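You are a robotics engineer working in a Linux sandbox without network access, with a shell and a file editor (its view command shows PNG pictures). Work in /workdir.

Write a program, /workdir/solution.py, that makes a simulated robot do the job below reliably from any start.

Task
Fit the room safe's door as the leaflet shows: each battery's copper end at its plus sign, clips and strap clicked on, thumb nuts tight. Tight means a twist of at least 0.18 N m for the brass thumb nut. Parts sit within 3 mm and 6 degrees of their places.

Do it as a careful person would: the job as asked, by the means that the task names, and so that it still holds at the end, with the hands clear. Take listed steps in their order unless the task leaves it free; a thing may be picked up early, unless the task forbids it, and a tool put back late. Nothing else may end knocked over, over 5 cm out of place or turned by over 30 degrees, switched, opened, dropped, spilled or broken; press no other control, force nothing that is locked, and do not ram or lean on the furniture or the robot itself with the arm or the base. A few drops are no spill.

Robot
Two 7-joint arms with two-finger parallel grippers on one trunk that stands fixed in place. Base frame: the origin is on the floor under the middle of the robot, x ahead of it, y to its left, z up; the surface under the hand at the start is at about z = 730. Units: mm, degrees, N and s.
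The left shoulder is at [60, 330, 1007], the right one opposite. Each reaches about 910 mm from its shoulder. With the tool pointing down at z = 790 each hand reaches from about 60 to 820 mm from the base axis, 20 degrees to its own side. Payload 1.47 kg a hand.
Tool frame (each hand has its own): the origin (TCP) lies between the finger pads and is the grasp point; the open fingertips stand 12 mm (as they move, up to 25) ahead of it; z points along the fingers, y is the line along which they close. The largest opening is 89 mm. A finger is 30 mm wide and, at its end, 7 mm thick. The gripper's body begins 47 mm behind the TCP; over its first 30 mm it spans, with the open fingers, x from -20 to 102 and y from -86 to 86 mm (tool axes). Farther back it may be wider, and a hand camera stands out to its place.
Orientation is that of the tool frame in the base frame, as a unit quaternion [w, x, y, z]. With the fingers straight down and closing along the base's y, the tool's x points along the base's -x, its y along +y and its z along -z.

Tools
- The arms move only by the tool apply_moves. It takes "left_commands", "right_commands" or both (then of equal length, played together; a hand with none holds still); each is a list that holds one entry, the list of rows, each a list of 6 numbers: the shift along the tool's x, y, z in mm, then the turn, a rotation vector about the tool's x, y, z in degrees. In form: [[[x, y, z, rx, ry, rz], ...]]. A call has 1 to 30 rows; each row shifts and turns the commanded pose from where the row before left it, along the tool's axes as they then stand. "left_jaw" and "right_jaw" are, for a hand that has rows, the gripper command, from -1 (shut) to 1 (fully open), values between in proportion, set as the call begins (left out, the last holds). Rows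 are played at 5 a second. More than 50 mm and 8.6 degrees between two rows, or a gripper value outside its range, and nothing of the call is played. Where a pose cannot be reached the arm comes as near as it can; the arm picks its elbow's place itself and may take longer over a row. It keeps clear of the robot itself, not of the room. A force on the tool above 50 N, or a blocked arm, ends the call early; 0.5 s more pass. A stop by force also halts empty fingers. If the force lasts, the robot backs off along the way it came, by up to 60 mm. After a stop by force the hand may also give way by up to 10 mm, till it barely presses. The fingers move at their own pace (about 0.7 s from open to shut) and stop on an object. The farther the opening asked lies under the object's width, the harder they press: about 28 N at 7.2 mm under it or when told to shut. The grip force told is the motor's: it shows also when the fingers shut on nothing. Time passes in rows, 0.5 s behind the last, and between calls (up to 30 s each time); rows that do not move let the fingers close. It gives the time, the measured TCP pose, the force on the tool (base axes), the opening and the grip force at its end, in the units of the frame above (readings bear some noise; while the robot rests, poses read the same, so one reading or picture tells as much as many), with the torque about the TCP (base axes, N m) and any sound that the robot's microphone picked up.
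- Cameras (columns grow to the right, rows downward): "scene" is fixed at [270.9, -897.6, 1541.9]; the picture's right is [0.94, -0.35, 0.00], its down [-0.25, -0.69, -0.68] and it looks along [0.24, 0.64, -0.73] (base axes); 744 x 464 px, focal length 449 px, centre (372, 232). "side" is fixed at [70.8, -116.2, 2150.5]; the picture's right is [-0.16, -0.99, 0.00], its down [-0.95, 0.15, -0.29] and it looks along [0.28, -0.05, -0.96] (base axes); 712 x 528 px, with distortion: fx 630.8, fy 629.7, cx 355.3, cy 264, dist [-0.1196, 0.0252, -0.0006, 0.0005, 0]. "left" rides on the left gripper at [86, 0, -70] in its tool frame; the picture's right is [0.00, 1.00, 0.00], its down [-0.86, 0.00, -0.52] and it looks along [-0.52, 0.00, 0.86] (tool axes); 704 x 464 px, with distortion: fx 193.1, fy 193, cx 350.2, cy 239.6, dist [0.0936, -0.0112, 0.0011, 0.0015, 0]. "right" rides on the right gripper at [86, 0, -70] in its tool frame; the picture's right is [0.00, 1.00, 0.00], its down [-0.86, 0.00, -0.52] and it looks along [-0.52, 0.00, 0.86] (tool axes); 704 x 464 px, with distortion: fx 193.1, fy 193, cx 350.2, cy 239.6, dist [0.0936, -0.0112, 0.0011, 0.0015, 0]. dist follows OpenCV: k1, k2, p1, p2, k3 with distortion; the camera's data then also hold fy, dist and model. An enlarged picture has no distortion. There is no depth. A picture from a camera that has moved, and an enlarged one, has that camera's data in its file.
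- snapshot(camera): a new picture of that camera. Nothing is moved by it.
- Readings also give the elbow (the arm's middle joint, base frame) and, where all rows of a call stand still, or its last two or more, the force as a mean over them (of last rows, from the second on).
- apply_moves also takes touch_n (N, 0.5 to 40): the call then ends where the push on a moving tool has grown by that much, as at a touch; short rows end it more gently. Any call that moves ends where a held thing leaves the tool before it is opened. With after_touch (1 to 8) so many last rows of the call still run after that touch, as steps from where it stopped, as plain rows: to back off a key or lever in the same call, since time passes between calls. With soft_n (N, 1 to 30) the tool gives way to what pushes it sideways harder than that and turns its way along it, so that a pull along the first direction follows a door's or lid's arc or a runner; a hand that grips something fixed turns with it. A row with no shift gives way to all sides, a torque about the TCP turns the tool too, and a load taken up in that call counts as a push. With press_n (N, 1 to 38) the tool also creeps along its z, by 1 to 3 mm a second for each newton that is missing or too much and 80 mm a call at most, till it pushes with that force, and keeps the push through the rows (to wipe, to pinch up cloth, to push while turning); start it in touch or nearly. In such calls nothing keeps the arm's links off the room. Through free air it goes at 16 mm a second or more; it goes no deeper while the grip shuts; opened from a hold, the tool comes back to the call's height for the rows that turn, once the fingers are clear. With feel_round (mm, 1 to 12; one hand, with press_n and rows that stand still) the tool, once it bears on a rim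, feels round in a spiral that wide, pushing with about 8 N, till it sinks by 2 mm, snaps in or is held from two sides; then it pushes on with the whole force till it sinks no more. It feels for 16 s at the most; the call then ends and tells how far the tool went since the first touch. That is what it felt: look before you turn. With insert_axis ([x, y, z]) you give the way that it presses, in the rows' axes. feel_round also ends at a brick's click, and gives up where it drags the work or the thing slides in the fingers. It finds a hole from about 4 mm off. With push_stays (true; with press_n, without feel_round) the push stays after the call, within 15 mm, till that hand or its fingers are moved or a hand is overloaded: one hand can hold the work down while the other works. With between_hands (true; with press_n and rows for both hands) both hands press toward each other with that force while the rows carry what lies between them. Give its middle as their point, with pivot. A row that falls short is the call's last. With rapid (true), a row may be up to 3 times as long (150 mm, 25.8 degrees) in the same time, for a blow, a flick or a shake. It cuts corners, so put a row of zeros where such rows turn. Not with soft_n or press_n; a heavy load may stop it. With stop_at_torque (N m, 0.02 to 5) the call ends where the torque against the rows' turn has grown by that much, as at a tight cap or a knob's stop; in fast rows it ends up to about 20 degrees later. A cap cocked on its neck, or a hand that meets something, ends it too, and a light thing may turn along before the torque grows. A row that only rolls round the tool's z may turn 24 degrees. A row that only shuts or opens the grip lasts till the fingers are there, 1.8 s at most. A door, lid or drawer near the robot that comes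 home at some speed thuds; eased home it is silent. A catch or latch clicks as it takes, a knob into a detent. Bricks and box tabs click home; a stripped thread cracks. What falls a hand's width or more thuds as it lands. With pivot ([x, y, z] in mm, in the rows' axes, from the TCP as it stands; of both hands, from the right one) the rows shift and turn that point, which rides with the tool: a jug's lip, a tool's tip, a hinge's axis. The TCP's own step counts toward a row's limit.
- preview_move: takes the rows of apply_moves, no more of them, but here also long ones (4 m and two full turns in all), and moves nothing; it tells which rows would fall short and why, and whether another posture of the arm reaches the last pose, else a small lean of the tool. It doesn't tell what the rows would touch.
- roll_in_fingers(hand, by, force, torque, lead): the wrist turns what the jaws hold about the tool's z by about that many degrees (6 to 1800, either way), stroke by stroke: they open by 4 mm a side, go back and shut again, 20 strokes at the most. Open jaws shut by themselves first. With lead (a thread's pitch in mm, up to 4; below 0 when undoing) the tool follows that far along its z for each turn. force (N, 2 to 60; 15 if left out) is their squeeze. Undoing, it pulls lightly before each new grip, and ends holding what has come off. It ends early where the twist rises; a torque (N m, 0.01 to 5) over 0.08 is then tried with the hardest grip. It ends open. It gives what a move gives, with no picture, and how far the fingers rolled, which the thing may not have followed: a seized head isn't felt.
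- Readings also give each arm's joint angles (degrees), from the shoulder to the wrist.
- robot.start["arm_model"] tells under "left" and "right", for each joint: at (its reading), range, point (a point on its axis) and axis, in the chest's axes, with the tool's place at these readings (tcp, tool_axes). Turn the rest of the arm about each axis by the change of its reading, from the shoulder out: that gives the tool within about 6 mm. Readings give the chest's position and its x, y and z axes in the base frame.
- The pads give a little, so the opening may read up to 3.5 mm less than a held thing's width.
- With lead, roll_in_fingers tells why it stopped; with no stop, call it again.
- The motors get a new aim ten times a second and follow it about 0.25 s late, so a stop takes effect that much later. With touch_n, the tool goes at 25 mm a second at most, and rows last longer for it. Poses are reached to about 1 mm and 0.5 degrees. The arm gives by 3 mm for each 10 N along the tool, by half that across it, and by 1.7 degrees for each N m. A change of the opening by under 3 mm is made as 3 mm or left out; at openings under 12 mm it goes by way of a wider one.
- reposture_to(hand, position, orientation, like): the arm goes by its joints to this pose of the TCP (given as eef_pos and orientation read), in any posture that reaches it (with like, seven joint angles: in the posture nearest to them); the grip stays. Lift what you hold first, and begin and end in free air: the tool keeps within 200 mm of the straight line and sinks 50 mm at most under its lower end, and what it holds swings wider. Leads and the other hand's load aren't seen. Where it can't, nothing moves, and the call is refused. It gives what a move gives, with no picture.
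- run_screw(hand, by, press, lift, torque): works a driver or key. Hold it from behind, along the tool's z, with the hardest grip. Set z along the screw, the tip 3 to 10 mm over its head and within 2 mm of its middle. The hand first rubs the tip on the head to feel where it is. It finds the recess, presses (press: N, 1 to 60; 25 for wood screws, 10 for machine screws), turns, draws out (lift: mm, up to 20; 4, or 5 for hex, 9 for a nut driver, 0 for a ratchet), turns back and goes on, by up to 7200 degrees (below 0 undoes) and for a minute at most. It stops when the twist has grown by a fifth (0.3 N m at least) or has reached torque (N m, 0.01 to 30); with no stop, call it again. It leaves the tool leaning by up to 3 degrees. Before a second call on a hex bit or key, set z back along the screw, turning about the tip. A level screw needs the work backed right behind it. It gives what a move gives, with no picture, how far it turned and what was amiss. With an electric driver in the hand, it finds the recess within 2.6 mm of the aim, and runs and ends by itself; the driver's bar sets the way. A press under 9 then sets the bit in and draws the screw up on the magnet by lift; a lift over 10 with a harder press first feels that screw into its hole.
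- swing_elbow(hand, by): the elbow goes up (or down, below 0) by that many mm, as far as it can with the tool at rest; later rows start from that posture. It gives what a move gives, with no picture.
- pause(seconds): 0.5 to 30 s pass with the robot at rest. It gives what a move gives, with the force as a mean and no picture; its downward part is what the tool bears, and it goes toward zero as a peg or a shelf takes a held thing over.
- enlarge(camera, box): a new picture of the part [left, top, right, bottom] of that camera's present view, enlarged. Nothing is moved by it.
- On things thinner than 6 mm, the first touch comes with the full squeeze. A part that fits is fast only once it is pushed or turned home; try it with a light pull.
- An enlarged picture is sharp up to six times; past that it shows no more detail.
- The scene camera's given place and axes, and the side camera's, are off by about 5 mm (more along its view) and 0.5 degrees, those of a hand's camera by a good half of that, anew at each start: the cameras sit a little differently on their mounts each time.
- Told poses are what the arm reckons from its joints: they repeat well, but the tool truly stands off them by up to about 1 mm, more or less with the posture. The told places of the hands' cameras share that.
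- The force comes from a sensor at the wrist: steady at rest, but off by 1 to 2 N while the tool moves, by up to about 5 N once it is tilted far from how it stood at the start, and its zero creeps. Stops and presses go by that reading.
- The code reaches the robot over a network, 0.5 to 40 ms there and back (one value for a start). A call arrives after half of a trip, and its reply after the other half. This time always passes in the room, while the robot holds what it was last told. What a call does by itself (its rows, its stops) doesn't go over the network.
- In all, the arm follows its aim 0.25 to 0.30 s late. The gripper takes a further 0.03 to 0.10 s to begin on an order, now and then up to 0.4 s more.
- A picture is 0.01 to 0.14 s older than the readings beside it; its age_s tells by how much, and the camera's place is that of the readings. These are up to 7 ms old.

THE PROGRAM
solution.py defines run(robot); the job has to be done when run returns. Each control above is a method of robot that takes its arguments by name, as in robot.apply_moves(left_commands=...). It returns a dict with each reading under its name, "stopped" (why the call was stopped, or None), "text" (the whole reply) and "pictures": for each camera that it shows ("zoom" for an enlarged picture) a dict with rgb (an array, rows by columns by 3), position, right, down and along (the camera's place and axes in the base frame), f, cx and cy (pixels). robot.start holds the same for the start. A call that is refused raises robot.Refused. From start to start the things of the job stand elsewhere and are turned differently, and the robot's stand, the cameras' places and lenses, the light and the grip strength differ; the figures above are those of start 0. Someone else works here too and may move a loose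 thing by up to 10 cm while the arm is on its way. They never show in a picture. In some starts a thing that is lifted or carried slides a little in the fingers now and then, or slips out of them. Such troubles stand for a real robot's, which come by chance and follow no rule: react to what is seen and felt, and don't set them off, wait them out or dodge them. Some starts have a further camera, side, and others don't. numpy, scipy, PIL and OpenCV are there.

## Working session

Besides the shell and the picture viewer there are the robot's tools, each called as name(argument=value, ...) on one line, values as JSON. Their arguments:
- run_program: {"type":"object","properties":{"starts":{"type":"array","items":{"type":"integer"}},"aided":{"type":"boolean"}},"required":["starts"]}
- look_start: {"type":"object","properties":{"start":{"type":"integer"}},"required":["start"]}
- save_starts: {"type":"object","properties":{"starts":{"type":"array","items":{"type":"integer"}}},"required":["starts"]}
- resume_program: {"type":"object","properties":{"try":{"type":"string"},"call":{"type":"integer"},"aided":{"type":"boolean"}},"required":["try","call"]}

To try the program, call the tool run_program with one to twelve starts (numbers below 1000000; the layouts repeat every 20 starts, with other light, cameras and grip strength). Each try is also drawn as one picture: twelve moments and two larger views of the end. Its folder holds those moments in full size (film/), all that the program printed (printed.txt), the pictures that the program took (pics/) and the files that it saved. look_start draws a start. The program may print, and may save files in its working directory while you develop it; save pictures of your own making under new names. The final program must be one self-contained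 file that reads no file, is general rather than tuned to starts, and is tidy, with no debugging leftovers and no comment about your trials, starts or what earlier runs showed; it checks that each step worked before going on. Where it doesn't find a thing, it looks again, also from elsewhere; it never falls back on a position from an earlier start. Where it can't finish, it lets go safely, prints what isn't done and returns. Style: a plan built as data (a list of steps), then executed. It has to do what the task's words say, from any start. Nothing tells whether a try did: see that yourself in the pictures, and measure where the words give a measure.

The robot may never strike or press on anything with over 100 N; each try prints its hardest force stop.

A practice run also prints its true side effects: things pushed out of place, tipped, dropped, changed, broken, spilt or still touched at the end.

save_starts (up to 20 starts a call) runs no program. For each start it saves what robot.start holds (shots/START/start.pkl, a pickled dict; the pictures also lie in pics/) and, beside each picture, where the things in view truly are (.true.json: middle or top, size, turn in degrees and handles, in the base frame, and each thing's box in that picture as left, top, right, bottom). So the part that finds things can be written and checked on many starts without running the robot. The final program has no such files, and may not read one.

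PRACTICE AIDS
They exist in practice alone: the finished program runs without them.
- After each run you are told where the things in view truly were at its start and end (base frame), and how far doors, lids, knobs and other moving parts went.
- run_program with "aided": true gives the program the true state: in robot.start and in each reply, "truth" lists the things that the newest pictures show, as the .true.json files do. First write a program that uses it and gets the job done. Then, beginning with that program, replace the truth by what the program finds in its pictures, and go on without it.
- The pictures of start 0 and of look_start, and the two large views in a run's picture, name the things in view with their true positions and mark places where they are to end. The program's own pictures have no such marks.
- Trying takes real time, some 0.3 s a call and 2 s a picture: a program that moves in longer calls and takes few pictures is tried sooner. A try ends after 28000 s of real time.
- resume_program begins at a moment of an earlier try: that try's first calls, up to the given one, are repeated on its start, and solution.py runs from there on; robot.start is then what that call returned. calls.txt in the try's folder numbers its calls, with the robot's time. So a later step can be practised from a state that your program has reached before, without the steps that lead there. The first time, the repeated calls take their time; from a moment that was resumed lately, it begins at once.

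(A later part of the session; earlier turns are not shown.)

```bash
cd /workdir && cat src/c_models.py
```

```text
# ---------------------------------------------------------------- the things
# Each stands on z = 0 of its own frame. The door's x runs toward the bolts and its y toward the
# key barrel, as in the leaflet's view from above.

ALONG_X = pose(rotation=(0, 90, 0))
ALONG_Y = pose(rotation=(90, 0, 0))

# Lines on which the fingers may close.
BY_X, BY_Y, BY_Z = np.eye(3)[:, None]
ROUND_Z = np.array([bearing(angle) for angle in range(0, 180, 30)])
ROUND_X = np.array([np.roll(bearing(angle), 1) for angle in range(0, 180, 15)])


@dataclass(eq=False)
class Grip:
    """Where the fingers can hold a part, in its frame."""
    width: float
    lines: np.ndarray
    at: tuple
    past: tuple  # How far the fingertips may go beyond that point, the best first.


@dataclass(eq=False)
class Kind:
    """A sort of thing. It looks the same again after a turn by its period (0 if it is round)."""
    name: str
    shape: Shape
    period: float = 360
    grips: tuple = ()
    falls: tuple = ()  # The turns by which it may lie otherwise than upright.
    rough: Shape = None  # How it looks from afar.

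    def __post_init__(self):
        self.rough = self.rough or self.shape
        self.middle = (self.rough.hull.min(0) + self.rough.hull.max(0)) / 2
        self.size = float(np.linalg.norm(self.rough.hull - self.middle, axis=1).max())
        self.rests = [self.resting(pose(rotation=fall)) for fall in ((0, 0, 0), *self.falls)]

    def resting(self, turned):
        """The pose, turned so, in which it stands on z = 0 with its middle over the origin."""
        x, y, _ = carry(turned, self.middle)
        return shifted(turned, (-x, -y, -carry(turned, self.rough.hull)[:, 2].min()))


def door_shape():
    shape = Shape(3).box((0, 0), (300, 190), 0, 5, weight=0)
    shape.line((150, -91, 5), (150, 91, 5))
    shape.box((-148.4, 0), (3, 190), 0, 14.8, bevel=0.3, weight=0.5)
    shape.outline(rectangle((-107.9, -72), (62.3, 20.3)), 5.2)
    for side in (1, -1):
        shape.box((0, side * 93.5), (299.6, 3), 0, 14.8, bevel=0.3, weight=0.5)
        shape.rod((0, 0), 5.9, -17, 17, frame=pose((-155, side * 58, 7)) @ ALONG_Y, weight=0.5)
        # A locking bar's guide: bed, stop, rails and the cheeks that take the clip.
        shape.box((102, side * 48), (96, 27), 5, 8.8, bevel=0.3, foot=False)
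        shape.box((56.2, side * 48), (4.2, 18), 8.8, 16.7, bevel=0.3, foot=False)
        for edge in (1, -1):
            shape.box((71.7, side * 48 + edge * 11.2), (25, 2.95), 8.8, 13.9, bevel=0.3, foot=False)
            shape.box((123, side * 48 + edge * 11.45), (15.35, 3.85), 8.8, 27.6, bevel=0.3, foot=False)
        # A post of the bridge, with its stud.
        shape.prism([(20, side * 72) + bearing(a)[:2] * 7.1 for a in range(30, 360, 60)], 5, 27)
        shape.rod((20, side * 72), 2.96, 27, 40.5, bevel=0.7, foot=False)
        # Two of the circuit board's four feet.
        shape.rod((-34 + side * 22, -50 + side * 15), 4.4, 5, 11)
        shape.rod((-34 + side * 22, -50 + side * 15), 1.9, 11, 18, bevel=0.7, foot=False)
        shape.rod((-34 + side * 22, -50 - side * 15), 2.9, 5, 11)
        # The battery holder's walls and the tab that takes the strap.
        shape.box((-110 + side * 27.5, 0), (3, 88), 5, 16.7, bevel=0.3, weight=0.5)
        shape.box((-110, side * 42.4), (52, 3.3), 5, 13.8, bevel=0.3, weight=0.5)
        shape.box((-110, side * 42.5), (18, 2.9), 13.8, 22.3, bevel=0.3, weight=0.5, foot=False)
    for y in (-22, 0, 22):
        shape.box((-110, y), (52, 5.7), 7.4, 13.8, bevel=0.3, weight=0.5, foot=False)
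    for y in (-33, -11, 11, 33):
        for size in ((44.5, 8.6), (43.3, 7.4)):
            shape.outline(rectangle((-110, y), size), 7.4, 0.3)
    for y in (4, -33):
        shape.rod((20, y), 7, 5, 7, foot=False).rod((20, y), 2.95, 7, 24.6, bevel=0.7, foot=False)
    shape.rod((-52, 72), 13.95, 5, 13.7, bevel=0.3).circle((-52, 72), 10.35, 13.7)
    shape.box((-30, 34), (44, 31), 5, 9.8, bevel=0.3).outline(rectangle((-30, 34), (37.4, 25.4)), 9.8)
    return shape.paint("slate", (70, 100, 130), (-15, 0, 15), 5).paint("brass", (100, 142), (-48, 48), 9)


def leaflet_shape():
    shape = Shape(10).prism([(-2, 0), (215, 0), (150, 266)], -210, 210, frame=ALONG_Y, weight=0)
    face = pose((-4, 0, 4), (0, -60, 0))
    shape.outline(rectangle((150, 0), (300, 420)), 0, frame=face)
    shape.outline(rectangle((45, -120), (68, 108)), 0, frame=face)
    shape.outline([(87, 84), (33, 101), (11, -3), (66, -20)], 0, frame=face)
    shape.outline(rectangle((139, 0), (262, 400)), 0, 0.5, face)
    shape.outline(rectangle((139, 0), (88, 400)), 0, 0.5, face)
    return shape


def rack_shape():
    shape = Shape(3).box((0, 0), (129, 62), 0, 6)
    for slot in (-48.75, -16.25, 16.25, 48.75):
        for side in (1, -1):
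            shape.box((slot + side * 9, 0), (2.5, 50), 6, 9.5, weight=0.3, foot=False)
    return shape.paint("wood", (-32.5, 0, 32.5), (-20, 0, 20), 6)


def bar_shape():
    shape = Shape(1.5).box((-41.6, 0), (24.8, 18), 0, 18, bevel=1)
    shape.rod((-42, 0), 2.92, 18, 30.3, bevel=0.7, foot=False)
    shape.rod((0, 0), 8.95, -29.2, 53.6, bevel=1.5, frame=pose((0, 0, 9)) @ ALONG_X, foot=False)
    return shape.paint("steel", range(-20, 50, 15), (-3.5, 3.5), 5.5, 12.5)


def staple_shape(width, length, height, back, paint):
    """A clip or the strap: a back with a leg at each end."""
    shape = Shape(1.2).box((0, 0), (width, length), height - back, height, bevel=1)
    for side in (1, -1):
        shape.box((0, side * (length / 2 - 1.6)), (width, 3.2), 0, height - 2.5, bevel=1)
    return shape.paint(paint, (-4, 0, 4), np.linspace(-0.35, 0.35, 4) * length, height - back / 2)


def link_shape(size, thickness, rib, hole, paint):
    """The yoke or the bridge: a strip with a rib on it and a hole near each end."""
    shape = Shape(1.5).box((0, 0), size, 0, thickness, bevel=0.3)
    shape.box((0, 0), rib, thickness, 17, bevel=0.8, foot=False)
    shape.circle((0, hole), 4.1, thickness).circle((0, -hole), 4.1, thickness)
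    return shape.paint(paint, (-3, 3), (-12, -4, 4, 12), 13).paint(paint, (0,), (-35, 35), 2)


def gear_kind(name, teeth, root, tip, paint):
    """A gear. From afar its teeth blur into a round edge."""
    toothed = Shape(1).rod((0, 0), root, 0, 10, weight=0)
    for tooth in range(teeth):
        toothed.prism([(root - 0.3, -1.45), (tip, -0.72), (tip, 0.72), (root - 0.3, 1.45)], 0, 10,
                      frame=flat(0, 0, 0, tooth * 360 / teeth))
    blurred = Shape(1).rod((0, 0), (root + tip) / 2, 0, 10)
    spots = (-root / 2 - 1, root / 2 + 1)
    for shape in (toothed, blurred):
        shape.rod((0, 0), 6.65, 10, 17, bevel=0.3, foot=False).circle((0, 0), 3.27, 17)
        shape.paint(paint, spots, spots, 2.5, 7.5)
    grips = Grip(13.3, ROUND_Z, (0, 0, 14), (2.8,)), Grip(2 * tip - 0.4, ROUND_Z, (0, 0, 5), (2, 0))
    return Kind(name, toothed, 360 / teeth, grips, (OVER, ON_SIDE), blurred)


def barrel_shape():
    shape = Shape(1).rod((0, 0), 10.1, 0, 19.6, bevel=0.5).rod((0, 0), 10.8, 19.6, 25, bevel=0.8)
    shape.circle((0, 0), 5.95, 25).circle((0, 0), 3.7, 25)
    return shape.paint("brass", (-5.5, 5.5), (-5.5, 5.5), 4, 22)


def nut_shape():
    shape = Shape(1).rod((0, 0), 6, 0, 3.4, weight=0).rod((0, 0), 12.6, 3.4, 13.6, bevel=0.3)
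    return shape.circle((0, 0), 3.2, 13.6).paint("brass", (-6, 6), (-6, 6), 6.5, 10.5)


def motor_shape():
    shaft = pose((0, 0, 10)) @ ALONG_X
    shape = Shape(1.2).box((-20.6, 0), (32.8, 24), 0, 20, bevel=3.5)
    shape.box((-38.1, 0), (2.3, 21.8), 1, 19, bevel=1)
    shape.rod((0, 0), 1.1, -4.2, 14.5, frame=shaft, foot=False)
    shape.rod((0, 0), 3.95, 14.5, 38.5, frame=shaft, weight=0.5)
    return shape.paint("steel", (-28, -20, -12), (-7, 7), 15).paint("copper", (20, 26, 32), (0,), 10)


def board_shape():
    shape = Shape(1.2).box((0, 0), (58, 44), 0, 1.5).box((0, 0), (19.8, 16), 1.5, 18, bevel=0.6)
    shape.rod((-19, 12), 5.9, 1.5, 8.9, bevel=0.5).box((19.4, -10.4), (11, 11), 1.5, 3.2)
    shape.circle((22, 15), 2.75, 1.5).circle((-22, -15), 2.75, 1.5)
    shape.paint("blue", (-5, 5), (-3, 3), 18).paint("green", (-25, 25), (0,), 1.5)
    return shape.paint("black", (-20, -18), (12,), 9)


def battery_shape():
    axis = pose((0, 0, 7)) @ ALONG_X
    shape = Shape(1).rod((0, 0), 7, -25, 23.3, bevel=0.4, frame=axis).band(7, 8.5, axis)
    shape.rod((0, 0), 2.8, 23.3, 24.8, bevel=0.3, frame=axis, weight=0.5, foot=False)
    shape.paint("teal", (-19, -13, -7, -1), (-2.5, 2.5), 11)
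    return shape.paint("copper", (13, 16, 19), (-2.5, 2.5), 11)


OVER, ON_SIDE, ON_LEFT, ON_RIGHT = (180, 0, 0), (0, 90, 0), (-90, 0, 0), (90, 0, 0)

DOOR = Kind("door", door_shape())
LEAFLET = Kind("leaflet", leaflet_shape())
RACK = Kind("battery rack", rack_shape(), 180)
BAR = Kind("locking bar", bar_shape(), 360, (
    Grip(18, BY_Y, (-22, 0, 9), (3,)), Grip(18, BY_Y, (-42, 0, 9), (2,)),
    Grip(18, ROUND_X, (-3, 0, 9), (3.5,)), Grip(18, BY_Y, (22, 0, 9), (5,))), (ON_LEFT, ON_RIGHT))
CLIP = Kind("clip", staple_shape(15.3, 33.6, 15.4, 5.25, "red"), 180, (
    Grip(33.6, BY_Y, (0, 0, 8), (4, 1, -2)), Grip(15.3, BY_X, (0, 0, 12.8), (2.3, 7))),
    (ON_SIDE, OVER, ON_LEFT))
YOKE = Kind("yoke", link_shape((21.4, 119.5), 3.9, (14, 39.7), 48, "brass"), 180, (
    Grip(14, BY_X, (0, 0, 11), (5, 1)), Grip(39.7, BY_Y, (0, 0, 11), (5, 1)),
    *(Grip(14, BY_X, (0, y, 11), (5, 1)) for y in (-12, 12)),
    Grip(21.4, BY_X, (0, 0, 2), (4,)), Grip(17, BY_Z, (0, 0, 8.5), (2,))), ((0, 106, 0), OVER))
BARREL = Kind("key barrel", barrel_shape(), 0, (
    Grip(21.6, ROUND_Z, (0, 0, 21), (8, 4)), Grip(20.2, ROUND_Z, (0, 0, 10), (2, -2))),
    ((0, 88, 0), OVER))
MOTOR = Kind("motor", motor_shape(), 360, (
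    *(Grip(24, BY_Y, (x, 0, 10), (3, 0)) for x in (-19, -29, -10)),
    Grip(20, BY_Z, (-20, 0, 10), (2,))), (ON_LEFT, ON_RIGHT))
SMALL_GEAR = gear_kind("small gear", 15, 11.6, 14.0, "blue")
LARGE_GEAR = gear_kind("large gear", 28, 22.55, 24.9, "ivory")
BOARD = Kind("circuit board", board_shape(), 360, (
    Grip(16, BY_Y, (0, 0, 14), (3.5,)), Grip(19.8, BY_X, (0, 0, 14), (3.5,)),
    Grip(44, BY_Y, (0, 0, 1), (5,))), (OVER,))
BATTERY = Kind("battery", battery_shape(), 360, (
    Grip(50, BY_X, (0, 0, 7), (1, -2)), *(Grip(14, BY_Y, (x, 0, 7), (4.5, 2)) for x in (0, -16, 16))))
STRAP = Kind("strap", staple_shape(18, 95.1, 13.8, 4, "white"), 180, (
    *(Grip(18, BY_X, (0, y, 12), (3, 6)) for y in (0, -20, 20, -36, 36)),
    Grip(4, BY_Z, (0, 0, 11.8), (0,))), (ON_SIDE, OVER))
BRIDGE = Kind("gear bridge", link_shape((23.2, 167.1), 3.75, (12, 55.3), 72, "steel"), 180, (
    Grip(12, BY_X, (0, 0, 11), (4.5, 1)), Grip(55.3, BY_Y, (0, 0, 11), (4.5, 1)),
    *(Grip(12, BY_X, (0, y, 11), (4.5, 1)) for y in (-18, 18)),
    Grip(23.2, BY_X, (0, 0, 2), (4,)), Grip(17, BY_Z, (0, 0, 8.5), (2,))), ((0, 113, 0), OVER))
NUT = Kind("thumb nut", nut_shape(), 0, (Grip(25.2, ROUND_Z, (0, 0, 8.5), (5, 2.5, -1)),), (OVER, ON_SIDE))


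# ---------------------------------------------------------------- the hand

CAMERA_IN_TOOL = pose((86.2, 0, -69.45), (0, -31.12, 0)) @ flat(0, 0, 0, 90)
HAND_BODY = (Shape(12).box((0, 0), (58, 108), -100, -45, weight=0)
             .box((0, 0), (76, 108), -170, -100, weight=0).rod((0, 0), 52, -300, -170, weight=0)
             .box((-46, 0), (28, 38), -124, -78, weight=0).box((55, 0), (44, 16), -135, -85, weight=0)
             .box((91, 0), (42, 38), -102, -60, weight=0))


def fingertip(width):
    """How far the fingertips stand ahead of the TCP at an opening."""
    return math.sqrt(55.25 ** 2 - (width / 2 - 8.9) ** 2) - 29.95


@cache
def fingers(width, play=0.0):
    """The room that the fingers take at an opening and at up to play mm more."""
    shape, tip = Shape(4), fingertip(width)
    for side, (breadth, thickness, back, front) in product((1, -1), (
            (30, 7.2, 42, 0), (16, 14.1, 42, 10.5), (32, 22, 52, 38), (32, 38, 66, 50), (16, 53, 95, 62))):
        depth = thickness + play / 2
        shape.box((0, side * (width + depth) / 2), (breadth, depth), tip - back, tip - front, weight=0)
    return shape


def finger_outline(width):
    """The lines along which the hand's camera sees the fingers against the background."""
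    shape, tip = Shape(0.8), fingertip(width)
    lines = [((15, 2.8, -1.46), (15, 5.8, -1.46)), ((15, 7.08, -3), (15, 7.08, -10)),
             ((6.95, 10.7, -10.58), (6.95, 13.3, -10.58)), ((6.95, 14.05, -12), (6.95, 14.05, -30)),
             ((-9, 0.08, -0.43), (9, 0.08, -0.43)), ((-15.44, 0.08, -6), (-15.44, 0.08, -26))]
    for ends in lines:
        for side in (1, -1):
            shape.line(*((x, side * (width / 2 + y), tip + z) for x, y, z in ends), -UP)
    return shape
```

```bash
cd /workdir && cat src/d_vision.py
```

```text
# ---------------------------------------------------------------- seeing

SCATTER = qmc.Halton(6, scramble=False).random(700) * 2 - 1


def sample(image, pixels):
    """Bilinear samples of an image at an array of (column, row) places."""
    grid = np.asarray(pixels, np.float32).reshape(len(pixels), -1, 2)
    values = cv2.remap(image, grid, None, cv2.INTER_LINEAR, borderMode=cv2.BORDER_CONSTANT)
    return values.reshape(np.shape(pixels)[:-1] + image.shape[2:])


def edge_tensor(rgb, blur):
    """Per pixel: the squared relative colour slope along x, across and along y."""
    smooth = cv2.GaussianBlur(rgb.astype(np.float32), (0, 0), blur)
    level = cv2.GaussianBlur(smooth, (0, 0), 3 * blur + 2) + 25
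    dx, dy = (cv2.Scharr(smooth, -1, *d, scale=1 / 32) / level for d in ((1, 0), (0, 1)))
    return np.dstack([(dx * dx).mean(2), (dx * dy).mean(2), (dy * dy).mean(2)])


def slope_across(tensor, nx, ny):
    """The slope of edges whose normal is about (nx, ny); other edges count nothing."""
    across = tensor[..., 0] * nx * nx + 2 * tensor[..., 1] * nx * ny + tensor[..., 2] * ny * ny
    return np.sqrt(np.maximum(3 * across - 2 * (tensor[..., 0] + tensor[..., 2]), 0))


class Picture:
    """A picture without distortion, and the camera that took it."""

    def __init__(self, data, mount, screens, table):
        self.rgb = data["rgb"]
        self.table = table  # The table's colour as this camera sees it.
        self.focal = data["f"]
        self.centre = np.array([data["cx"], data["cy"]]) - 0.5
        self.told = pose(data["position"])
        self.told[:3, :3] = Rotation.from_matrix(
            np.c_[data["right"], data["down"], data["along"]]).as_matrix()
        self.camera = self.told @ mount
        self.tool = self.told @ inverse(CAMERA_IN_TOOL)
        self.screens = [(shape, self.tool) for shape in screens]
        self.tensor = edge_tensor(self.rgb, 0.9)
        slope = np.sqrt(self.tensor[::4, ::4, 0] + self.tensor[::4, ::4, 2])
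        self.grain = float(np.percentile(slope, 45))

    def project(self, points):
        local = carry(inverse(self.camera), points)
        return local[..., :2] / np.maximum(local[..., 2:], 1.0) * self.focal + self.centre

    def pixel_at(self, points):
        """The size of a pixel at these points, in mm."""
        return float(np.mean((points - self.camera[:3, 3]) @ self.camera[:3, 2])) / self.focal

    def on_table(self, pixel):
        ray = self.camera[:3, :3] @ np.r_[(pixel - self.centre) / self.focal, 1]
        return self.camera[:3, 3] + ray * (self.camera[2, 3] - TABLE) / max(-ray[2], 0.1)

    def inside(self, pixels, border=3):
        limit = np.array(self.rgb.shape[1::-1]) - border
        return ((pixels > border) & (pixels < limit)).all(-1)

    def screened(self, points, others=()):
        """Which points are out of the picture, or behind the hand or other things."""
        hidden = ~self.inside(self.project(points))
        for shape, frame in [*self.screens, *others]:
            back = inverse(frame)
            hidden[~hidden] = shape.hides(carry(back, points[~hidden]),
                                          carry(back, self.camera[:3, 3]), 0.7)
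        return hidden

    def shows(self, thing, others=()):
        """The share of a thing that is in view."""
        return 1 - self.screened(carry(thing.frame, thing.kind.rough.edges[::2, :3]), others).mean()

    def contour(self, shape, frame, others=()):
        """A shape's visible edge samples in the base frame: point, tangent, weight."""
        eye = carry(inverse(frame), self.camera[:3, 3])
        points, tangent, weight = shape.contour(eye)
        world = carry(frame, points)
        keep = ~self.screened(world, others)
        keep[keep] = ~shape.hides(points[keep] + unit(eye - points[keep]) * 1.5, eye, -0.1)
        return world[keep], tangent[keep] @ frame[:3, :3].T, weight[keep]

    def edges_near(self, points, tangent, reach):
        """Edges within reach mm to either side of contour samples.

        Gives each sample's sideways direction in space, the edges' offsets along it in mm and
        their strengths from 0 to 1.
        """
        sideways = unit(np.cross(tangent, points - self.camera[:3, 3]))
        pixels = self.project(points)
        along = unit(self.project(points + tangent * 0.1) - pixels)
        normal = along[:, ::-1] * [1, -1]
        scale = ((self.project(points + sideways * 0.1) - pixels) * normal).sum(1) * 10
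        half = int(np.clip(reach * np.median(np.abs(scale)), 4, 60))
        steps = np.arange(-half, half + 1.0)
        places = pixels[:, None] + steps[:, None] * normal[:, None]
        tensor = sum(sample(self.tensor, places + k * along[:, None]) for k in (-1.5, 0, 1.5)) / 3
        slope = slope_across(tensor, normal[:, :1], normal[:, 1:])
        left, middle, right = slope[:, :-2], slope[:, 1:-1], slope[:, 2:]
        peak = (middle > left) & (middle >= right)
        exact = steps[1:-1] + 0.5 * (right - left) / np.maximum(2 * middle - left - right, 1e-9)
        excess = np.maximum(middle - self.grain, 0) * peak
        strength = excess ** 2 / (excess ** 2 + (0.012 + self.grain) ** 2)
        best = np.argsort(-strength, axis=1)[:, :6]
        return (sideways, np.take_along_axis(exact, best, 1) / scale[:, None],
                np.take_along_axis(strength, best, 1))


def likeliest(offsets, strength, spread):
    """For each sample, the edge most likely to be its own: offset and trust."""
    trust = strength * np.exp(-0.5 * np.minimum((offsets / spread) ** 2, 50))
    best = trust.argmax(1)[:, None]
    return np.take_along_axis(offsets, best, 1)[:, 0], np.take_along_axis(trust, best, 1)[:, 0]


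def twist_rows(points, sideways, frame):
    """How a small shift (mm) and turn (degrees) in a frame's axes move points sideways."""
    moment = np.cross(points - frame[:3, 3], sideways) * math.pi / 180
    return np.hstack([sideways @ frame[:3, :3], moment @ frame[:3, :3]])


@dataclass(eq=False)
class Thing:
    """A thing of some kind at a pose, and how well the pictures showed it there (0 to 1)."""
    kind: Kind
    frame: np.ndarray
    score: float = 0.0

    @property
    def solid(self):
        return self.kind.rough, self.frame

    @property
    def middle(self):
        return carry(self.frame, self.kind.middle)

    @property
    def tilt(self):
        return float(slant(self.frame[:3, 2]))

    @property
    def perched(self):
        """Whether it lies on something rather than flat on the table."""
        return lowest(*self.solid) > TABLE + 2.5

    def refit(self, pictures, leeway, others):
        """Fit it to pictures, within a leeway along and about the base's axes."""
        kind, leeway = self.kind, np.array(leeway, float)
        leeway[5] *= kind.period > 90 or abs(self.frame[2, 2]) < 0.99
        self.frame, self.score = fit(kind.rough, self.frame, pictures, leeway, others, pose(self.middle))
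        if kind.rough is not kind.shape and pictures[0].pixel_at(self.middle) < 0.45:
            leeway = (1, 1, min(leeway[2], 1.5), *leeway[3:5] / 2, kind.period / 2)
            self.frame, self.score = fit(kind.shape, self.frame, pictures, leeway, others)

    def surround(self, gap):
        """Points on the table, so far outside its footprint."""
        hull = carry(self.frame, self.kind.rough.hull)
        outward = np.array([bearing(angle) for angle in range(0, 360, 15)])
        points = hull[(hull @ outward.T).argmax(0)] + outward * gap
        points = np.vstack([points, (points + np.roll(points, 1, 0))[::3] / 2])
        return np.c_[points[:, :2], np.full(len(points), TABLE)]


class Evidence:
    """The edges that pictures show near a shape's contour, linear in a twist about a pivot."""

    def __init__(self, shape, frame, pivot, pictures, others, reach):
        rows, offsets, strengths, weights, pixels = [], [], [], [], []
        for picture in pictures:
            points, tangent, weight = picture.contour(shape, frame, others)
            if len(points) < 8:
                continue
            pixel = picture.pixel_at(points)
            sideways, offset, strength = picture.edges_near(points, tangent, reach + 3 * pixel)
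            rows.append(twist_rows(points, sideways, pivot))
            offsets.append(offset), strengths.append(strength), weights.append(weight)
            pixels.append(np.full(len(points), pixel))
        self.found = bool(rows)
        if rows:
            self.rows, self.offsets, self.strengths, self.pixel, weight = map(
                np.concatenate, (rows, offsets, strengths, pixels, weights))
            self.weight = weight / weight.sum()

    def scores(self, twists, spread, most=250):
        """For each twist, the share of the contour that then lies on edges."""
        some = slice(None, None, 1 + len(self.rows) // most)
        moved = (twists @ self.rows[some].T).astype(np.float32)
        width = np.maximum(self.pixel[some], spread).astype(np.float32)
        best = np.zeros_like(moved)
        for offset, strength in zip(self.offsets[some].T, self.strengths[some].T):
            np.maximum(best, strength * np.exp(-0.5 * ((offset - moved) / width) ** 2), out=best)
        return best @ self.weight[some] / self.weight[some].sum()

    def settle(self, twist, spreads, leeway, gone):
        """The best twist near this one. The prior draws the twist toward -gone."""
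        prior = 1 / np.maximum(leeway / 2, 1e-3) ** 2
        for spread in spreads:
            width = np.maximum(self.pixel, spread)[:, None]
            miss, trust = likeliest(self.offsets - (self.rows @ twist)[:, None], self.strengths, width)
            weight = trust * self.weight / (0.03 + 0.1 * width[:, 0]) ** 2
            normal = self.rows.T @ (self.rows * weight[:, None]) + np.diag(prior)
            twist = twist + np.linalg.solve(normal, self.rows.T @ (weight * miss) - prior * (gone + twist))
        return twist


def fit(shape, frame, pictures, leeway, others=(), pivot=None):
    """Move a pose till the shape's contour lies on the pictures' edges; returns it and a score.

    The leeway tells how far it may be off along and about the axes of the pivot (its own frame
    if there is none). Others are solids that may hide the shape.
    """
    pivot = frame if pivot is None else pivot
    leeway, held = np.array(leeway, float), inverse(pivot) @ frame
    size = np.linalg.norm(carry(held, shape.edges[:, :3]), axis=1).max()
    reach = math.hypot(leeway[:3].max(), math.radians(leeway[3:].max()) * size)
    evidence = Evidence(shape, frame, pivot, pictures, others, reach)
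    if not evidence.found:
        return frame, 0.0
    tries, spread = np.vstack([np.zeros(6), SCATTER * leeway]), reach / 8
    leaders = tries[np.argsort(-evidence.scores(tries, spread))[:8]]
    settled = np.array([evidence.settle(twist, spread * np.array([1, 0.7, 0.5, 0.3, 0.2, 0]), leeway, 0)
                        for twist in leaders])
    merit = evidence.scores(settled, 0.15) - 0.01 * ((settled / np.maximum(leeway, 1e-3)) ** 2).sum(1)
    gone = settled[merit.argmax()]
    for spread in (max(0.4, reach / 12), 0.25, 0.15):
        there = pivot @ pose(gone[:3], gone[3:])
        evidence = Evidence(shape, there @ held, there, pictures, others, 2 * spread)
        if not evidence.found:
            return frame, 0.0
        twist = evidence.settle(np.zeros(6), [spread] * 4, leeway, gone)
        gone = gone + twist
    return pivot @ pose(gone[:3], gone[3:]) @ held, float(evidence.scores(twist[None], 0.25, 9999)[0])


# Ranges of redness, blueness and lightness against the table, as logarithms of ratios.
PAINTS = {
    "table": ((-0.04, 0.04), (-0.07, 0.03), (-0.5, 0.15)),
    "wood": ((0.1, 0.3), (-0.35, -0.1), (-0.6, 0.0)),
    "slate": ((-0.16, -0.03), (0.12, 0.35), (-1.3, -0.3)),
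    "steel": ((-0.1, 0.0), (0.05, 0.18), (-1.0, 0.7)),
    "white": ((-0.05, 0.02), (0.05, 0.16), (-0.1, 0.4)),
    "ivory": ((-0.03, 0.02), (0.02, 0.07), (0.05, 0.4)),
    "brass": ((0.0, 0.22), (-0.75, -0.25), (-0.8, 0.5)),
    "copper": ((0.2, 0.6), (-1.1, -0.25), (-1.4, 0.1)),
    "red": ((0.6, 1.2), (-0.25, 0.05), (-1.3, -0.3)),
    "blue": ((-0.8, -0.2), (0.35, 0.9), (-1.3, -0.2)),
    "teal": ((-1.4, -0.3), (0.03, 0.25), (-1.0, 0.0)),
    "green": ((-0.9, -0.15), (-0.3, 0.05), (-1.2, -0.1)),
    "black": ((-0.15, 0.05), (0.0, 0.3), (-2.5, -0.5)),
}


def log_colours(rgb):
    """Each pixel's redness, blueness and lightness; and the same for patches of 8 by 8."""
    red, green, blue = cv2.split(np.log(cv2.GaussianBlur(rgb.astype(np.float32), (0, 0), 1) + 8))
    colour = np.dstack([red - green, blue - green, green])
    return colour, cv2.resize(colour, None, fx=1 / 8, fy=1 / 8, interpolation=cv2.INTER_AREA)


def table_colour(rgb):
    """The table's colour in a wide view, where it is the yellowest of the large surfaces."""
    _, small = log_colours(rgb)
    low, high = np.percentile(small[..., 1], (8, 22))
    return np.median(small[(small[..., 1] >= low) & (small[..., 1] <= high)], axis=0)


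def tint(picture):
    """Each pixel's colour against that of the table near it."""
    (colour, small), table = log_colours(picture.rgb), picture.table
    for blur, lightness in ((30, 0.8), (4, 0.45)):
        weight = np.exp(-(((small - table) / (0.05, 0.04, lightness)) ** 2).sum(2))
        table = table + (cv2.GaussianBlur((small - table) * weight[..., None], (0, 0), blur)
                         / (cv2.GaussianBlur(weight, (0, 0), blur)[..., None] + 0.02))
    return colour - cv2.resize(table, colour.shape[1::-1]).astype(np.float32)


def likeness(tints, paint):
    """How well tints go with a paint, from 0 to 1. The ground is the table or the wooden rack."""
    if paint == "ground":
        return np.maximum(likeness(tints, "table"), likeness(tints, "wood"))
    low, high = np.array(PAINTS[paint], np.float32).T
    beyond = np.maximum(np.maximum(low - tints, tints - high), 0) / (0.25 * (high - low) + 0.005)
    return np.exp(-0.5 * (beyond ** 2).sum(-1))


class Overhead:
    """A picture laid flat on level planes, to search it for things of known shape."""

    def __init__(self, picture, cell, others=(), point=None, radius=550):
        self.picture, self.cell, self.others = picture, cell, others
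        point = picture.camera[:3, 3] if point is None else point
        size = np.array(picture.rgb.shape[1::-1])
        corners = np.array([picture.on_table(pixel) for pixel in rectangle(size / 2, size)])
        low = np.maximum(corners.min(0), point - radius)[:2]
        high = np.minimum(corners.max(0), point + radius)[:2]
        self.grid = np.dstack(np.meshgrid(*(np.arange(a, b, cell) for a, b in zip(low, high))))
        blur = 0.4 * cell / picture.pixel_at(picture.on_table(size / 2))
        self.smooth = cv2.GaussianBlur(picture.rgb, (0, 0), max(blur, 0.5))
        self.tint = tint(picture)
        self.border = 110
        self.planes, self.layers = {}, {}

    def plane(self, level):
        """At one height: the edges, the tints and what is out of view."""
        points = np.dstack([self.grid, np.full(self.grid.shape[:2], TABLE + level)])
        pixels, coarse = self.picture.project(points), points[::3, ::3]
        hidden = self.picture.screened(coarse.reshape(-1, 3), self.others).reshape(coarse.shape[:2])
        hidden = cv2.dilate(cv2.resize(hidden.astype(np.uint8), points.shape[1::-1]), None) > 0
        return edge_tensor(sample(self.smooth, pixels), 0.5), sample(self.tint, pixels), hidden

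    def layer(self, level, feature):
        """How well a paint, or an edge whose normal has some heading, shows at one height."""
        if level not in self.planes:
            self.planes[level] = self.plane(level)
        tensor, tints, hidden = self.planes[level]
        if isinstance(feature, str):
            strength = likeness(tints, feature)
        else:
            slope = slope_across(tensor, *bearing(feature)[:2]) ** 2
            strength = slope / (slope + 0.03 ** 2)
        strength = (cv2.blur(strength, (3, 3)) + cv2.dilate(strength, None)) / 2
        strength[hidden] = 0.2
        return np.pad((strength * 250).astype(np.uint16), self.border, constant_values=50)

    def mean(self, points, features):
        """The mean showing of features at points, with the points' origin in each cell."""
        rows, columns = self.grid.shape[:2]
        total = np.zeros((rows, columns), np.uint16)
        cells = np.round(points / self.cell / (1, 1, 2)).astype(int) + (self.border, self.border, 0)
        for (x, y, z), feature in zip(cells.tolist(), features):
            if (z, feature) not in self.layers:
                self.layers[z, feature] = self.layer(z * 2 * self.cell, feature)
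            total += self.layers[z, feature][y:y + rows, x:x + columns]
        return total * np.float32(1 / 250 / len(points))

    def search(self, kind, rest, count, yaws=None):
        """The likeliest poses of a thing in some resting pose, given over the table's level."""
        points, tangent = kind.rough.top_view(rest, 70)
        normals = np.degrees(np.arctan2(tangent[:, 1], tangent[:, 0])) + 90
        paints = [(paint, carry(rest, spots)) for paint, spots in kind.rough.paints.items()]
        if lowest(kind.rough, rest) < 1 and kind.grips:
            paints.append(("ground", Thing(kind, rest).surround(12) - UP * TABLE))
        period = kind.period if abs(rest[2, 2]) > 0.99 else 360
        step = math.degrees(2 * self.cell / np.linalg.norm(points[:, :2], axis=1).max())
        best, best_yaw = np.zeros(self.grid.shape[:2], np.float32), np.zeros(self.grid.shape[:2])
        for yaw in np.arange(*(yaws or (0, period if period > 90 else step)), step):
            turned = flat(0, 0, 0, yaw)
            merit = self.mean(carry(turned, points), np.round((normals + yaw) / 22.5) % 8 * 22.5) ** 2
            for paint, spots in paints:
                merit *= 0.2 + 0.8 * self.mean(carry(turned, spots), [paint] * len(spots))
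            best_yaw[merit > best] = yaw
            np.maximum(best, merit, out=best)
        found = []
        for _ in range(count):
            _, merit, _, (x, y) = cv2.minMaxLoc(best)
            found.append(Thing(kind, flat(*self.grid[y, x], TABLE, best_yaw[y, x]) @ rest, merit))
            cv2.circle(best, (x, y), 4, 0, -1)
        return found

    def colours(self, thing):
        """How well a thing's paints show, and the ground round it if it lies on that."""
        shape, frame = thing.solid
        eye, merit = carry(inverse(frame), self.picture.camera[:3, 3]), 1.0
        paints = [(paint, carry(frame, spots)) for paint, spots in shape.paints.items()]
        if not thing.perched:
            paints.append(("ground", thing.surround(12)))
        for paint, spots in paints:
            local = carry(inverse(frame), spots)
            shown = ~self.picture.screened(spots, self.others)
            shown &= ~shape.hides(local + unit(eye - local) * 6, eye, 0)
            if shown.any():
                merit *= min(1.0, 0.2 + likeness(sample(self.tint, self.picture.project(spots[shown])), paint).mean())
            else:
                merit *= 0.5
        return merit

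    def judge(self, thing, shift, turning):
        """A copy of a thing, fitted to the picture within so many mm and degrees, and scored."""
        picture, thing = self.picture, Thing(thing.kind, thing.frame)
        thing.refit([picture], (shift, shift, 1, 0.3, 0.3, turning), self.others)
        thing.score *= self.colours(thing) * min(1.0, 0.3 + picture.shows(thing, self.others))
        return thing

    def recognise(self, kind, rest=np.eye(4), count=6, yaws=None):
        """Search for a kind of thing; gives what may be one, each fitted and scored."""
        return [self.judge(thing, 2 * self.cell, 10 / self.cell)
                for thing in self.search(kind, rest, count, yaws) if thing.score > 0.1]
```

```bash
cd /workdir && cat src/e_arm.py src/f_bench.py
```

```text
# ---------------------------------------------------------------- arms

class Trouble(Exception):
    """A step went otherwise than planned."""


class DoorMoved(Trouble):
    """The door has to be found anew."""


class Lost(Trouble):
    """A search of the whole table was in vain."""


def lens_pose(eye, yaw, pitch):
    """The tool pose whose camera, at eye, has its clear view pitched so far from straight down."""
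    tool = hand_pose((0, 0, 0), yaw, lean_toward(yaw, pitch + 12))
    return shifted(tool, np.array(eye) - carry(tool, CAMERA_IN_TOOL[:3, 3]))


class Arm:
    """One arm with its gripper and its camera."""

    CLEAR_VIEW = (174, 50, 526, 282)

    def __init__(self, robot, name):
        self.robot, self.name = robot, name
        self.reading = robot.start
        chest = pose(robot.start["chest position"])
        chest[:3, :3] = np.array(robot.start["chest axes"]).T
        self.chain = Chain(robot.start["arm_model"][name], chest)
        self.lens = robot.start["pictures"][name]
        self.mount, self.calibrated = np.eye(4), False
        self.tables = []  # The table's colour in each wide view.
        self.aim = self.measured()
        outward = np.sign(self.chain.shoulder[1])
        self.berth = hand_pose(self.chain.shoulder + (300, 150 * outward, 80), 25 * outward)
        self.load = None  # What it holds, posed in the tool's frame.
        self.grip = 0.0
        self.heard = ""

    @property
    def parked(self):
        return np.linalg.norm(self.aim[:3, 3] - self.berth[:3, 3]) < 10

    @property
    def holding(self):
        return self.read("width") > max(self.grip - 4.5, 0.8)

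    def read(self, key):
        return self.reading[f"{self.name}_{key}"]

    def measured(self):
        w, x, y, z = self.read("orientation")
        tool = pose(self.read("eef_pos"))
        tool[:3, :3] = Rotation.from_quat([x, y, z, w]).as_matrix()
        return tool

    def reaches(self, *tools):
        return all(abs(self.chain.wrist_turn(tool)) < 160 and self.chain.solve(tool) is not None
                   for tool in tools)

    def call(self, control, **arguments):
        """Use a control that moves the arm; returns why it stopped early, or None."""
        try:
            self.reading = getattr(self.robot, control)(**arguments)
        except self.robot.Refused as refusal:
            self.aim = self.measured()
            raise Trouble(f"{control} was refused ({refusal})") from refusal
        self.heard += "".join(line for line in self.reading["text"].splitlines() if "heard" in line)
        if self.reading["stopped"] or control != "apply_moves" or "press_n" in arguments:
            self.aim = self.measured()
        return self.reading["stopped"]

    def between(self, start, goal, step=48.0):
        """Poses along a straight way, turning the way that the wrist's range allows."""
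        (yaw, lean), (last_yaw, last_lean) = yaw_and_lean(start), yaw_and_lean(goal)
        lean, last_lean = turn(-UP * yaw) @ lean, turn(-UP * last_yaw) @ last_lean
        twist = (wrap(self.chain.azimuth(goal) - self.chain.azimuth(start))
                 + self.chain.wrist_turn(goal) - self.chain.wrist_turn(start))
        twist = wrap(twist) if abs(wrap(twist)) < 15 else twist
        count = math.ceil(max(np.linalg.norm(goal[:3, 3] - start[:3, 3]) / step,
                              (abs(twist) + np.linalg.norm(last_lean - lean)) / 8.4, 1))
        return [flat(*(start[:3, 3] * (1 - t) + goal[:3, 3] * t), yaw + twist * t)
                @ hand_pose((0, 0, 0), 0, lean * (1 - t) + last_lean * t)
                for t in np.arange(1, count + 1) / count]

    def play(self, poses, width=None, **options):
        """Go through poses, a row each; returns why the arm stopped short, or None."""
        changes = [inverse(here) @ there for here, there in zip([self.aim, *poses], poses)]
        rows = [[*change[:3, 3].tolist(), *turn_of(change).tolist()] for change in changes]
        if width is not None:
            options[f"{self.name}_jaw"] = float(np.clip(width / 44.5 - 1, -1, 1))
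        self.aim = poses[-1]
        for first in range(0, len(rows), 30):
            if self.call("apply_moves", **{f"{self.name}_commands": [rows[first:first + 30]]}, **options):
                return self.reading["stopped"]
        return None

    def move(self, *goals, step=48.0, **options):
        """Go through poses in straight lines; returns why the arm stopped short, or None."""
        return self.play([tool for start, goal in zip([self.aim, *goals], goals)
                          for tool in self.between(start, goal, step)], **options)

    def go(self, *goals, **options):
        """Move through free air, make sure of having got there, and learn from what is missing."""
        for way in (goals, goals[-1:]):
            stopped = self.move(*way, **options)
            miss = inverse(self.aim) @ self.measured()
            shift, angle = np.linalg.norm(miss[:3, 3]), np.linalg.norm(turn_of(miss))
            if shift > 2 and np.linalg.norm(self.read("contact_force")) > 8:
                raise Trouble(f"the {self.name} hand has met something")
            share = 1.0 if shift > 2 or angle > 1 else 0.4
            self.aim = self.aim @ pose(miss[:3, 3] * share, turn_of(miss) * share)
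            if stopped:
                break
            if shift < 5 and angle < 3:
                return
            note("  missed", miss[:3, 3], turn_of(miss), self.reading["text"].replace("\n", " | "))  #dev
        raise Trouble(f"the {self.name} arm didn't get there ({stopped or 'out of reach'})")

    def roll(self, angle):
        """Turn about the tool's own z."""
        count = math.ceil(abs(angle) / 20) or 1
        self.play([self.aim @ flat(0, 0, 0, angle * (k + 1) / count) for k in range(count)])

    def set_width(self, width):
        self.play([self.aim], width=width)

    def feel_round(self, width, force):
        """Press the load straight down, feeling round in a spiral till it sinks."""
        self.play([self.aim] * 3, press_n=force, feel_round=width, insert_axis=(-self.aim[2, :3]).tolist())

    def reposture(self, goal):
        """Go to a pose in free air by the joints, with the elbow up."""
        x, y, z, w = Rotation.from_matrix(goal[:3, :3]).as_quat().tolist()
        self.call("reposture_to", hand=self.name, position=goal[:3, 3].tolist(),
                  orientation=[w, x, y, z], like=self.chain.solve(goal).tolist())

    def lift_elbow(self):
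        """Bring the elbow back up if it has drifted aside."""
        joints = self.chain.solve(self.aim)
        if joints is not None:
            elbow = self.chain.forward(joints)[1][3]
            if np.linalg.norm(elbow - self.read("elbow")) > 90 and elbow[2] > self.read("elbow")[2] + 10:
                before = self.read("elbow"), self.read("joint angles")  #dev
                self.call("swing_elbow", hand=self.name, by=float(elbow[2] - self.read("elbow")[2]))
                note("  elbow", before, elbow, self.read("elbow"), self.read("joint angles"))  #dev

    def look(self, box=CLEAR_VIEW):
        data = self.robot.enlarge(camera=self.name, box=[int(side) for side in box])["pictures"]["zoom"]
        if box is self.CLEAR_VIEW or not self.tables:
            self.tables.append(table_colour(data["rgb"]))
        picture = Picture(data, self.mount, [fingers(round(self.read("width")))], np.median(self.tables, axis=0))
        keep(picture, data, self)  #dev
        return picture

    def look_at(self, points, margin):
        """An enlarged picture of some points and of so many mm round them."""
        lens, local = self.lens, carry(inverse(self.measured() @ CAMERA_IN_TOOL @ self.mount), points)
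        matrix = np.array([[lens["f"], 0, lens["cx"]], [0, lens["fy"], lens["cy"]], [0, 0, 1]])
        local[:, 2] = np.maximum(local[:, 2], np.linalg.norm(local[:, :2], axis=1) / 1.7)
        pixels = cv2.projectPoints(local, np.zeros(3), np.zeros(3), matrix, np.array(lens["dist"]))[0][:, 0]
        pad, size = margin * lens["f"] / local[:, 2].mean(), np.array(lens["rgb"].shape[1::-1])
        low, high = pixels.min(0) - pad, pixels.max(0) + pad
        half = size * np.clip(((high - low) / size).max(), 1 / 5, 1) / 2
        middle = np.clip((low + high) / 2, half, size - half)
        return self.look([*(middle - half), *(middle + half)])

    def calibrate(self):
        """Learn how the camera sits on its mount, from where it sees its own fingers."""
        offsets = []
        for width, box in ((30, (280, 250, 420, 342)), (60, (255, 245, 445, 370))):
            self.set_width(width)
            picture = self.look(box)
            picture.screens = []
            frame, score = fit(finger_outline(self.read("width")), picture.tool, [picture],
                               (7, 7, 8, 0.3, 0.3, 0.3), pivot=picture.tool @ pose((0, 0, 15)))
            if score < 0.7:
                return
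            offset = inverse(frame) @ picture.tool
            offsets.append(np.r_[offset[:3, 3], turn_of(offset)])
        mean = np.mean(offsets, axis=0)
        self.mount = inverse(CAMERA_IN_TOOL) @ pose(mean[:3], mean[3:]) @ CAMERA_IN_TOOL
        self.calibrated = True


# ---------------------------------------------------------------- the table

def footprint(thing):
    return cv2.convexHull(carry(thing.frame, thing.kind.rough.hull)[:, :2].astype(np.float32))


def overlap(first, second):
    """Whether the core of either thing lies in the other's footprint."""
    def enters(thing, outline):
        rim = carry(thing.frame, thing.kind.rough.hull)[::5, :2]
        core = 0.6 * rim + 0.4 * rim.mean(0)
        return np.mean([cv2.pointPolygonTest(outline, p, False) > 0 for p in core.tolist()]) > 0.2

    return enters(first, footprint(second)) or enters(second, footprint(first))


def differs(first, second, gap):
    """Whether two poses of a kind of thing fill different room, by more than a gap."""
    return not first.kind.rough.covers(carry(inverse(first.frame) @ second.frame, second.kind.rough.hull), gap)


def distinct(things, count):
    """So many of the best of some guesses at one thing, no two of them alike."""
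    chosen = []
    for thing in sorted(things, key=lambda thing: -thing.score):
        if len(chosen) < count and all(differs(thing, other, 3) for other in chosen):
            chosen.append(thing)
    return chosen


def look_alikes(thing):
    """Poses, turned from a thing's by right angles, for which it may be mistaken."""
    kind = thing.kind
    core, extent = kind.rough.hull.mean(0), np.ptp(kind.rough.hull, axis=0)
    turned = [Thing(kind, thing.frame @ turned_about(core, rotation.as_rotvec(degrees=True), np.eye(4)))
              for rotation in Rotation.create_group("O")
              if np.abs(np.abs(rotation.apply(extent)) - extent).max() < 14]
    return [guess.frame for guess in distinct(turned, 12)]


def at_rest(thing):
    """The turn that lays a thing in one of its resting poses, in a list if it is a small one."""
    ups = [thing.frame[:3, :3] @ rest[2, :3] for rest in thing.kind.rests]
    return [righting(up) for up in ups if slant(up) < 5]


def settled(kind, frame):
    """The pose in which a thing comes to stand upright on the table from this one."""
    middle = carry(frame, kind.middle)
    upright = pose(rotation=righting(frame[:3, 2])) @ shifted(frame, -frame[:3, 3])
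    return shifted(kind.resting(upright), (*middle[:2], TABLE))


def plausible(thing, others):
    """Whether a thing can lie so: on the table or on others, and not where one of them is."""
    shape, frame = thing.solid
    low = lowest(shape, frame) - TABLE
    taken = any(np.linalg.norm(carry(there, thing.kind.middle) - thing.middle) < 9
                for other, there in others if other is shape)
    return not taken and (collides(shape, frame, others, 3) and low > -3 or abs(low) < 3 and at_rest(thing))


class Bench:
    """What is known of the things on the table."""

    def __init__(self, wanted):
        self.wanted = wanted
        self.door = self.leaflet = self.rack = None
        self.loose = []
        self.fitted = {}  # By the steps that fitted them.
        self.ground = np.zeros((0, 1, 2), np.float32)

    def fixtures(self):
        return [thing for thing in (self.door, self.leaflet, self.rack) if thing]

    def solids(self, but=None):
        things = [*self.fixtures(), *self.loose, *self.fitted.values()]
        return [thing.solid for thing in things if thing is not but]

    def near(self, point, radius, but=None):
        """The solids that may matter within a radius of a point."""
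        return [(shape, frame) for shape, frame in self.solids(but)
                if shape.contains(carry(inverse(frame), [point]), radius)]

    def lacking(self):
        return self.wanted - Counter(thing.kind for thing in [*self.loose, *self.fitted.values()])

    def move_door(self, frame):
        change = frame @ inverse(self.door.frame)
        for thing in [self.door, *self.fitted.values()]:
            thing.frame = change @ thing.frame

    def find_fixtures(self, pictures):
        """Find the door and the leaflet, which faces the robot."""
        doors, leaflets = [], []
        for picture in pictures:
            overhead = Overhead(picture, 4)
            doors += overhead.recognise(DOOR, count=2)
            leaflets += overhead.recognise(LEAFLET, count=3, yaws=(-40, 40))
        door, leaflet = (max(found, key=lambda thing: thing.score, default=None) for found in (doors, leaflets))
        if door and door.score > 0.4:
            self.door = self.door or door
            self.move_door(door.frame)
        if leaflet and leaflet.score > 0.4:
            self.leaflet = leaflet

    def review(self, pictures):
        """Forget the loose parts that the pictures show to be gone from their places."""
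        for thing in list(self.loose):
            others = self.near(thing.middle, 150, thing)
            scores = [Overhead(picture, 2, others).judge(thing, 5, 6).score
                      for picture in pictures if picture.shows(thing, others) > 0.9]
            if scores and max(scores) < 0.3:
                note("  gone", thing.kind.name, thing.middle, scores)  #dev
                self.loose.remove(thing)

    def find_parts(self, pictures, fallen=False):
        """Add what the pictures show of the parts that are lacking, and of the rack."""
        lacking, found = self.lacking() + Counter({RACK: self.rack is None}), []
        screens = [thing.solid for thing in (self.door, self.leaflet) if thing]
        for picture in pictures:
            overhead = Overhead(picture, 2, screens)
            for kind in lacking:
                for rest in kind.rests if fallen else kind.rests[:1]:
                    found += [(thing, picture) for thing in overhead.recognise(kind, rest)]
        for thing, picture in sorted(found, key=lambda pair: (pair[0].kind is not RACK, -pair[0].score)):
            if thing.score < 0.3 or lacking[thing.kind] < 1:
                continue
            under = [other for other in self.fixtures() + self.loose if overlap(thing, other)]
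            if under == [self.rack] and thing.kind is BATTERY:
                sight = picture.camera[:3, 3] - thing.frame[:3, 3]
                thing.frame = shifted(thing.frame, sight * (TABLE + 6 - thing.frame[2, 3]) / sight[2])
            elif under:
                continue
            lacking[thing.kind] -= 1
            if thing.kind is RACK:
                self.rack = thing
            else:
                self.loose.append(thing)
            self.ground = cv2.convexHull(np.vstack([self.ground, footprint(thing)]))

    def identify(self, kind, pictures, point, radius):
        """The likeliest pose of a part that may lie any way up near a point, or None."""
        others = self.near(point, radius + 150)
        overheads = [Overhead(picture, 1.5, others, point, radius + 15) for picture in pictures]

        def weigh(frame, leeway=(6, 6, 6, 16, 16, 12)):
            thing = Thing(kind, frame)
            for share in (1, 0.3):
                thing.refit(pictures, np.array(leeway) * share, others)
            if not thing.perched and at_rest(thing):
                thing.frame = turned_about(thing.middle, at_rest(thing)[0], thing.frame)
            scores = [overhead.judge(thing, 1.5, 1).score for overhead in overheads]
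            # Of two guesses that fit alike, the one that accounts for more edges is better.
            shown, usual = (sum(picture.contour(kind.shape, *how)[2].sum() for picture in pictures)
                            for how in ((thing.frame, others), (settled(kind, thing.frame),)))
            thing.score = np.mean(scores) * (shown / max(usual, 1)) ** 0.6 * (1 if plausible(thing, others) else 0.5)
            return thing

        levels = (0, 5.5, 14, 22, 30) if self.near(point, radius + kind.size) else (0,)
        seeds = [thing for overhead, rest, level in product(overheads, kind.rests, levels)
                 for thing in overhead.search(kind, raised(rest, level), 2)]
        found = [weigh(seed.frame, leeway) for seed in distinct(seeds, 12)
                 for leeway in ((5, 5, 1 + 4 * seed.perched, 0.5, 0.5, 12), (6, 6, 6, 16, 16, 12))]
        found += [weigh(frame) for thing in distinct(found, 2) for frame in look_alikes(thing)]
        for leeway in ((3, 3, 3, 25, 25, 25), (2, 2, 2, 10, 10, 10)):
            found += [weigh(thing.frame, leeway) for thing in distinct(found, 3)]
        best = distinct(found, 1)[0]
        note("  identify", kind.name, [(round(float(t.score), 2), t.middle.round(), round(t.tilt)) for t in distinct(found, 3)])  #dev
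        return best if best.score > 0.25 else None

    def free_spots(self, radius, but=None):
        """Places on the table, among the things seen there, with that much room round them."""
        outlines = [footprint(thing) for thing in self.fixtures() + self.loose if thing is not but]
        low, high = self.ground.min(0)[0], self.ground.max(0)[0]
        return [(x, y) for x in np.arange(low[0], high[0], 20.0) for y in np.arange(low[1], high[1], 20.0)
                if cv2.pointPolygonTest(self.ground, (x, y), True) > 0.6 * radius
                and all(cv2.pointPolygonTest(outline, (x, y), True) < -radius for outline in outlines)]
```

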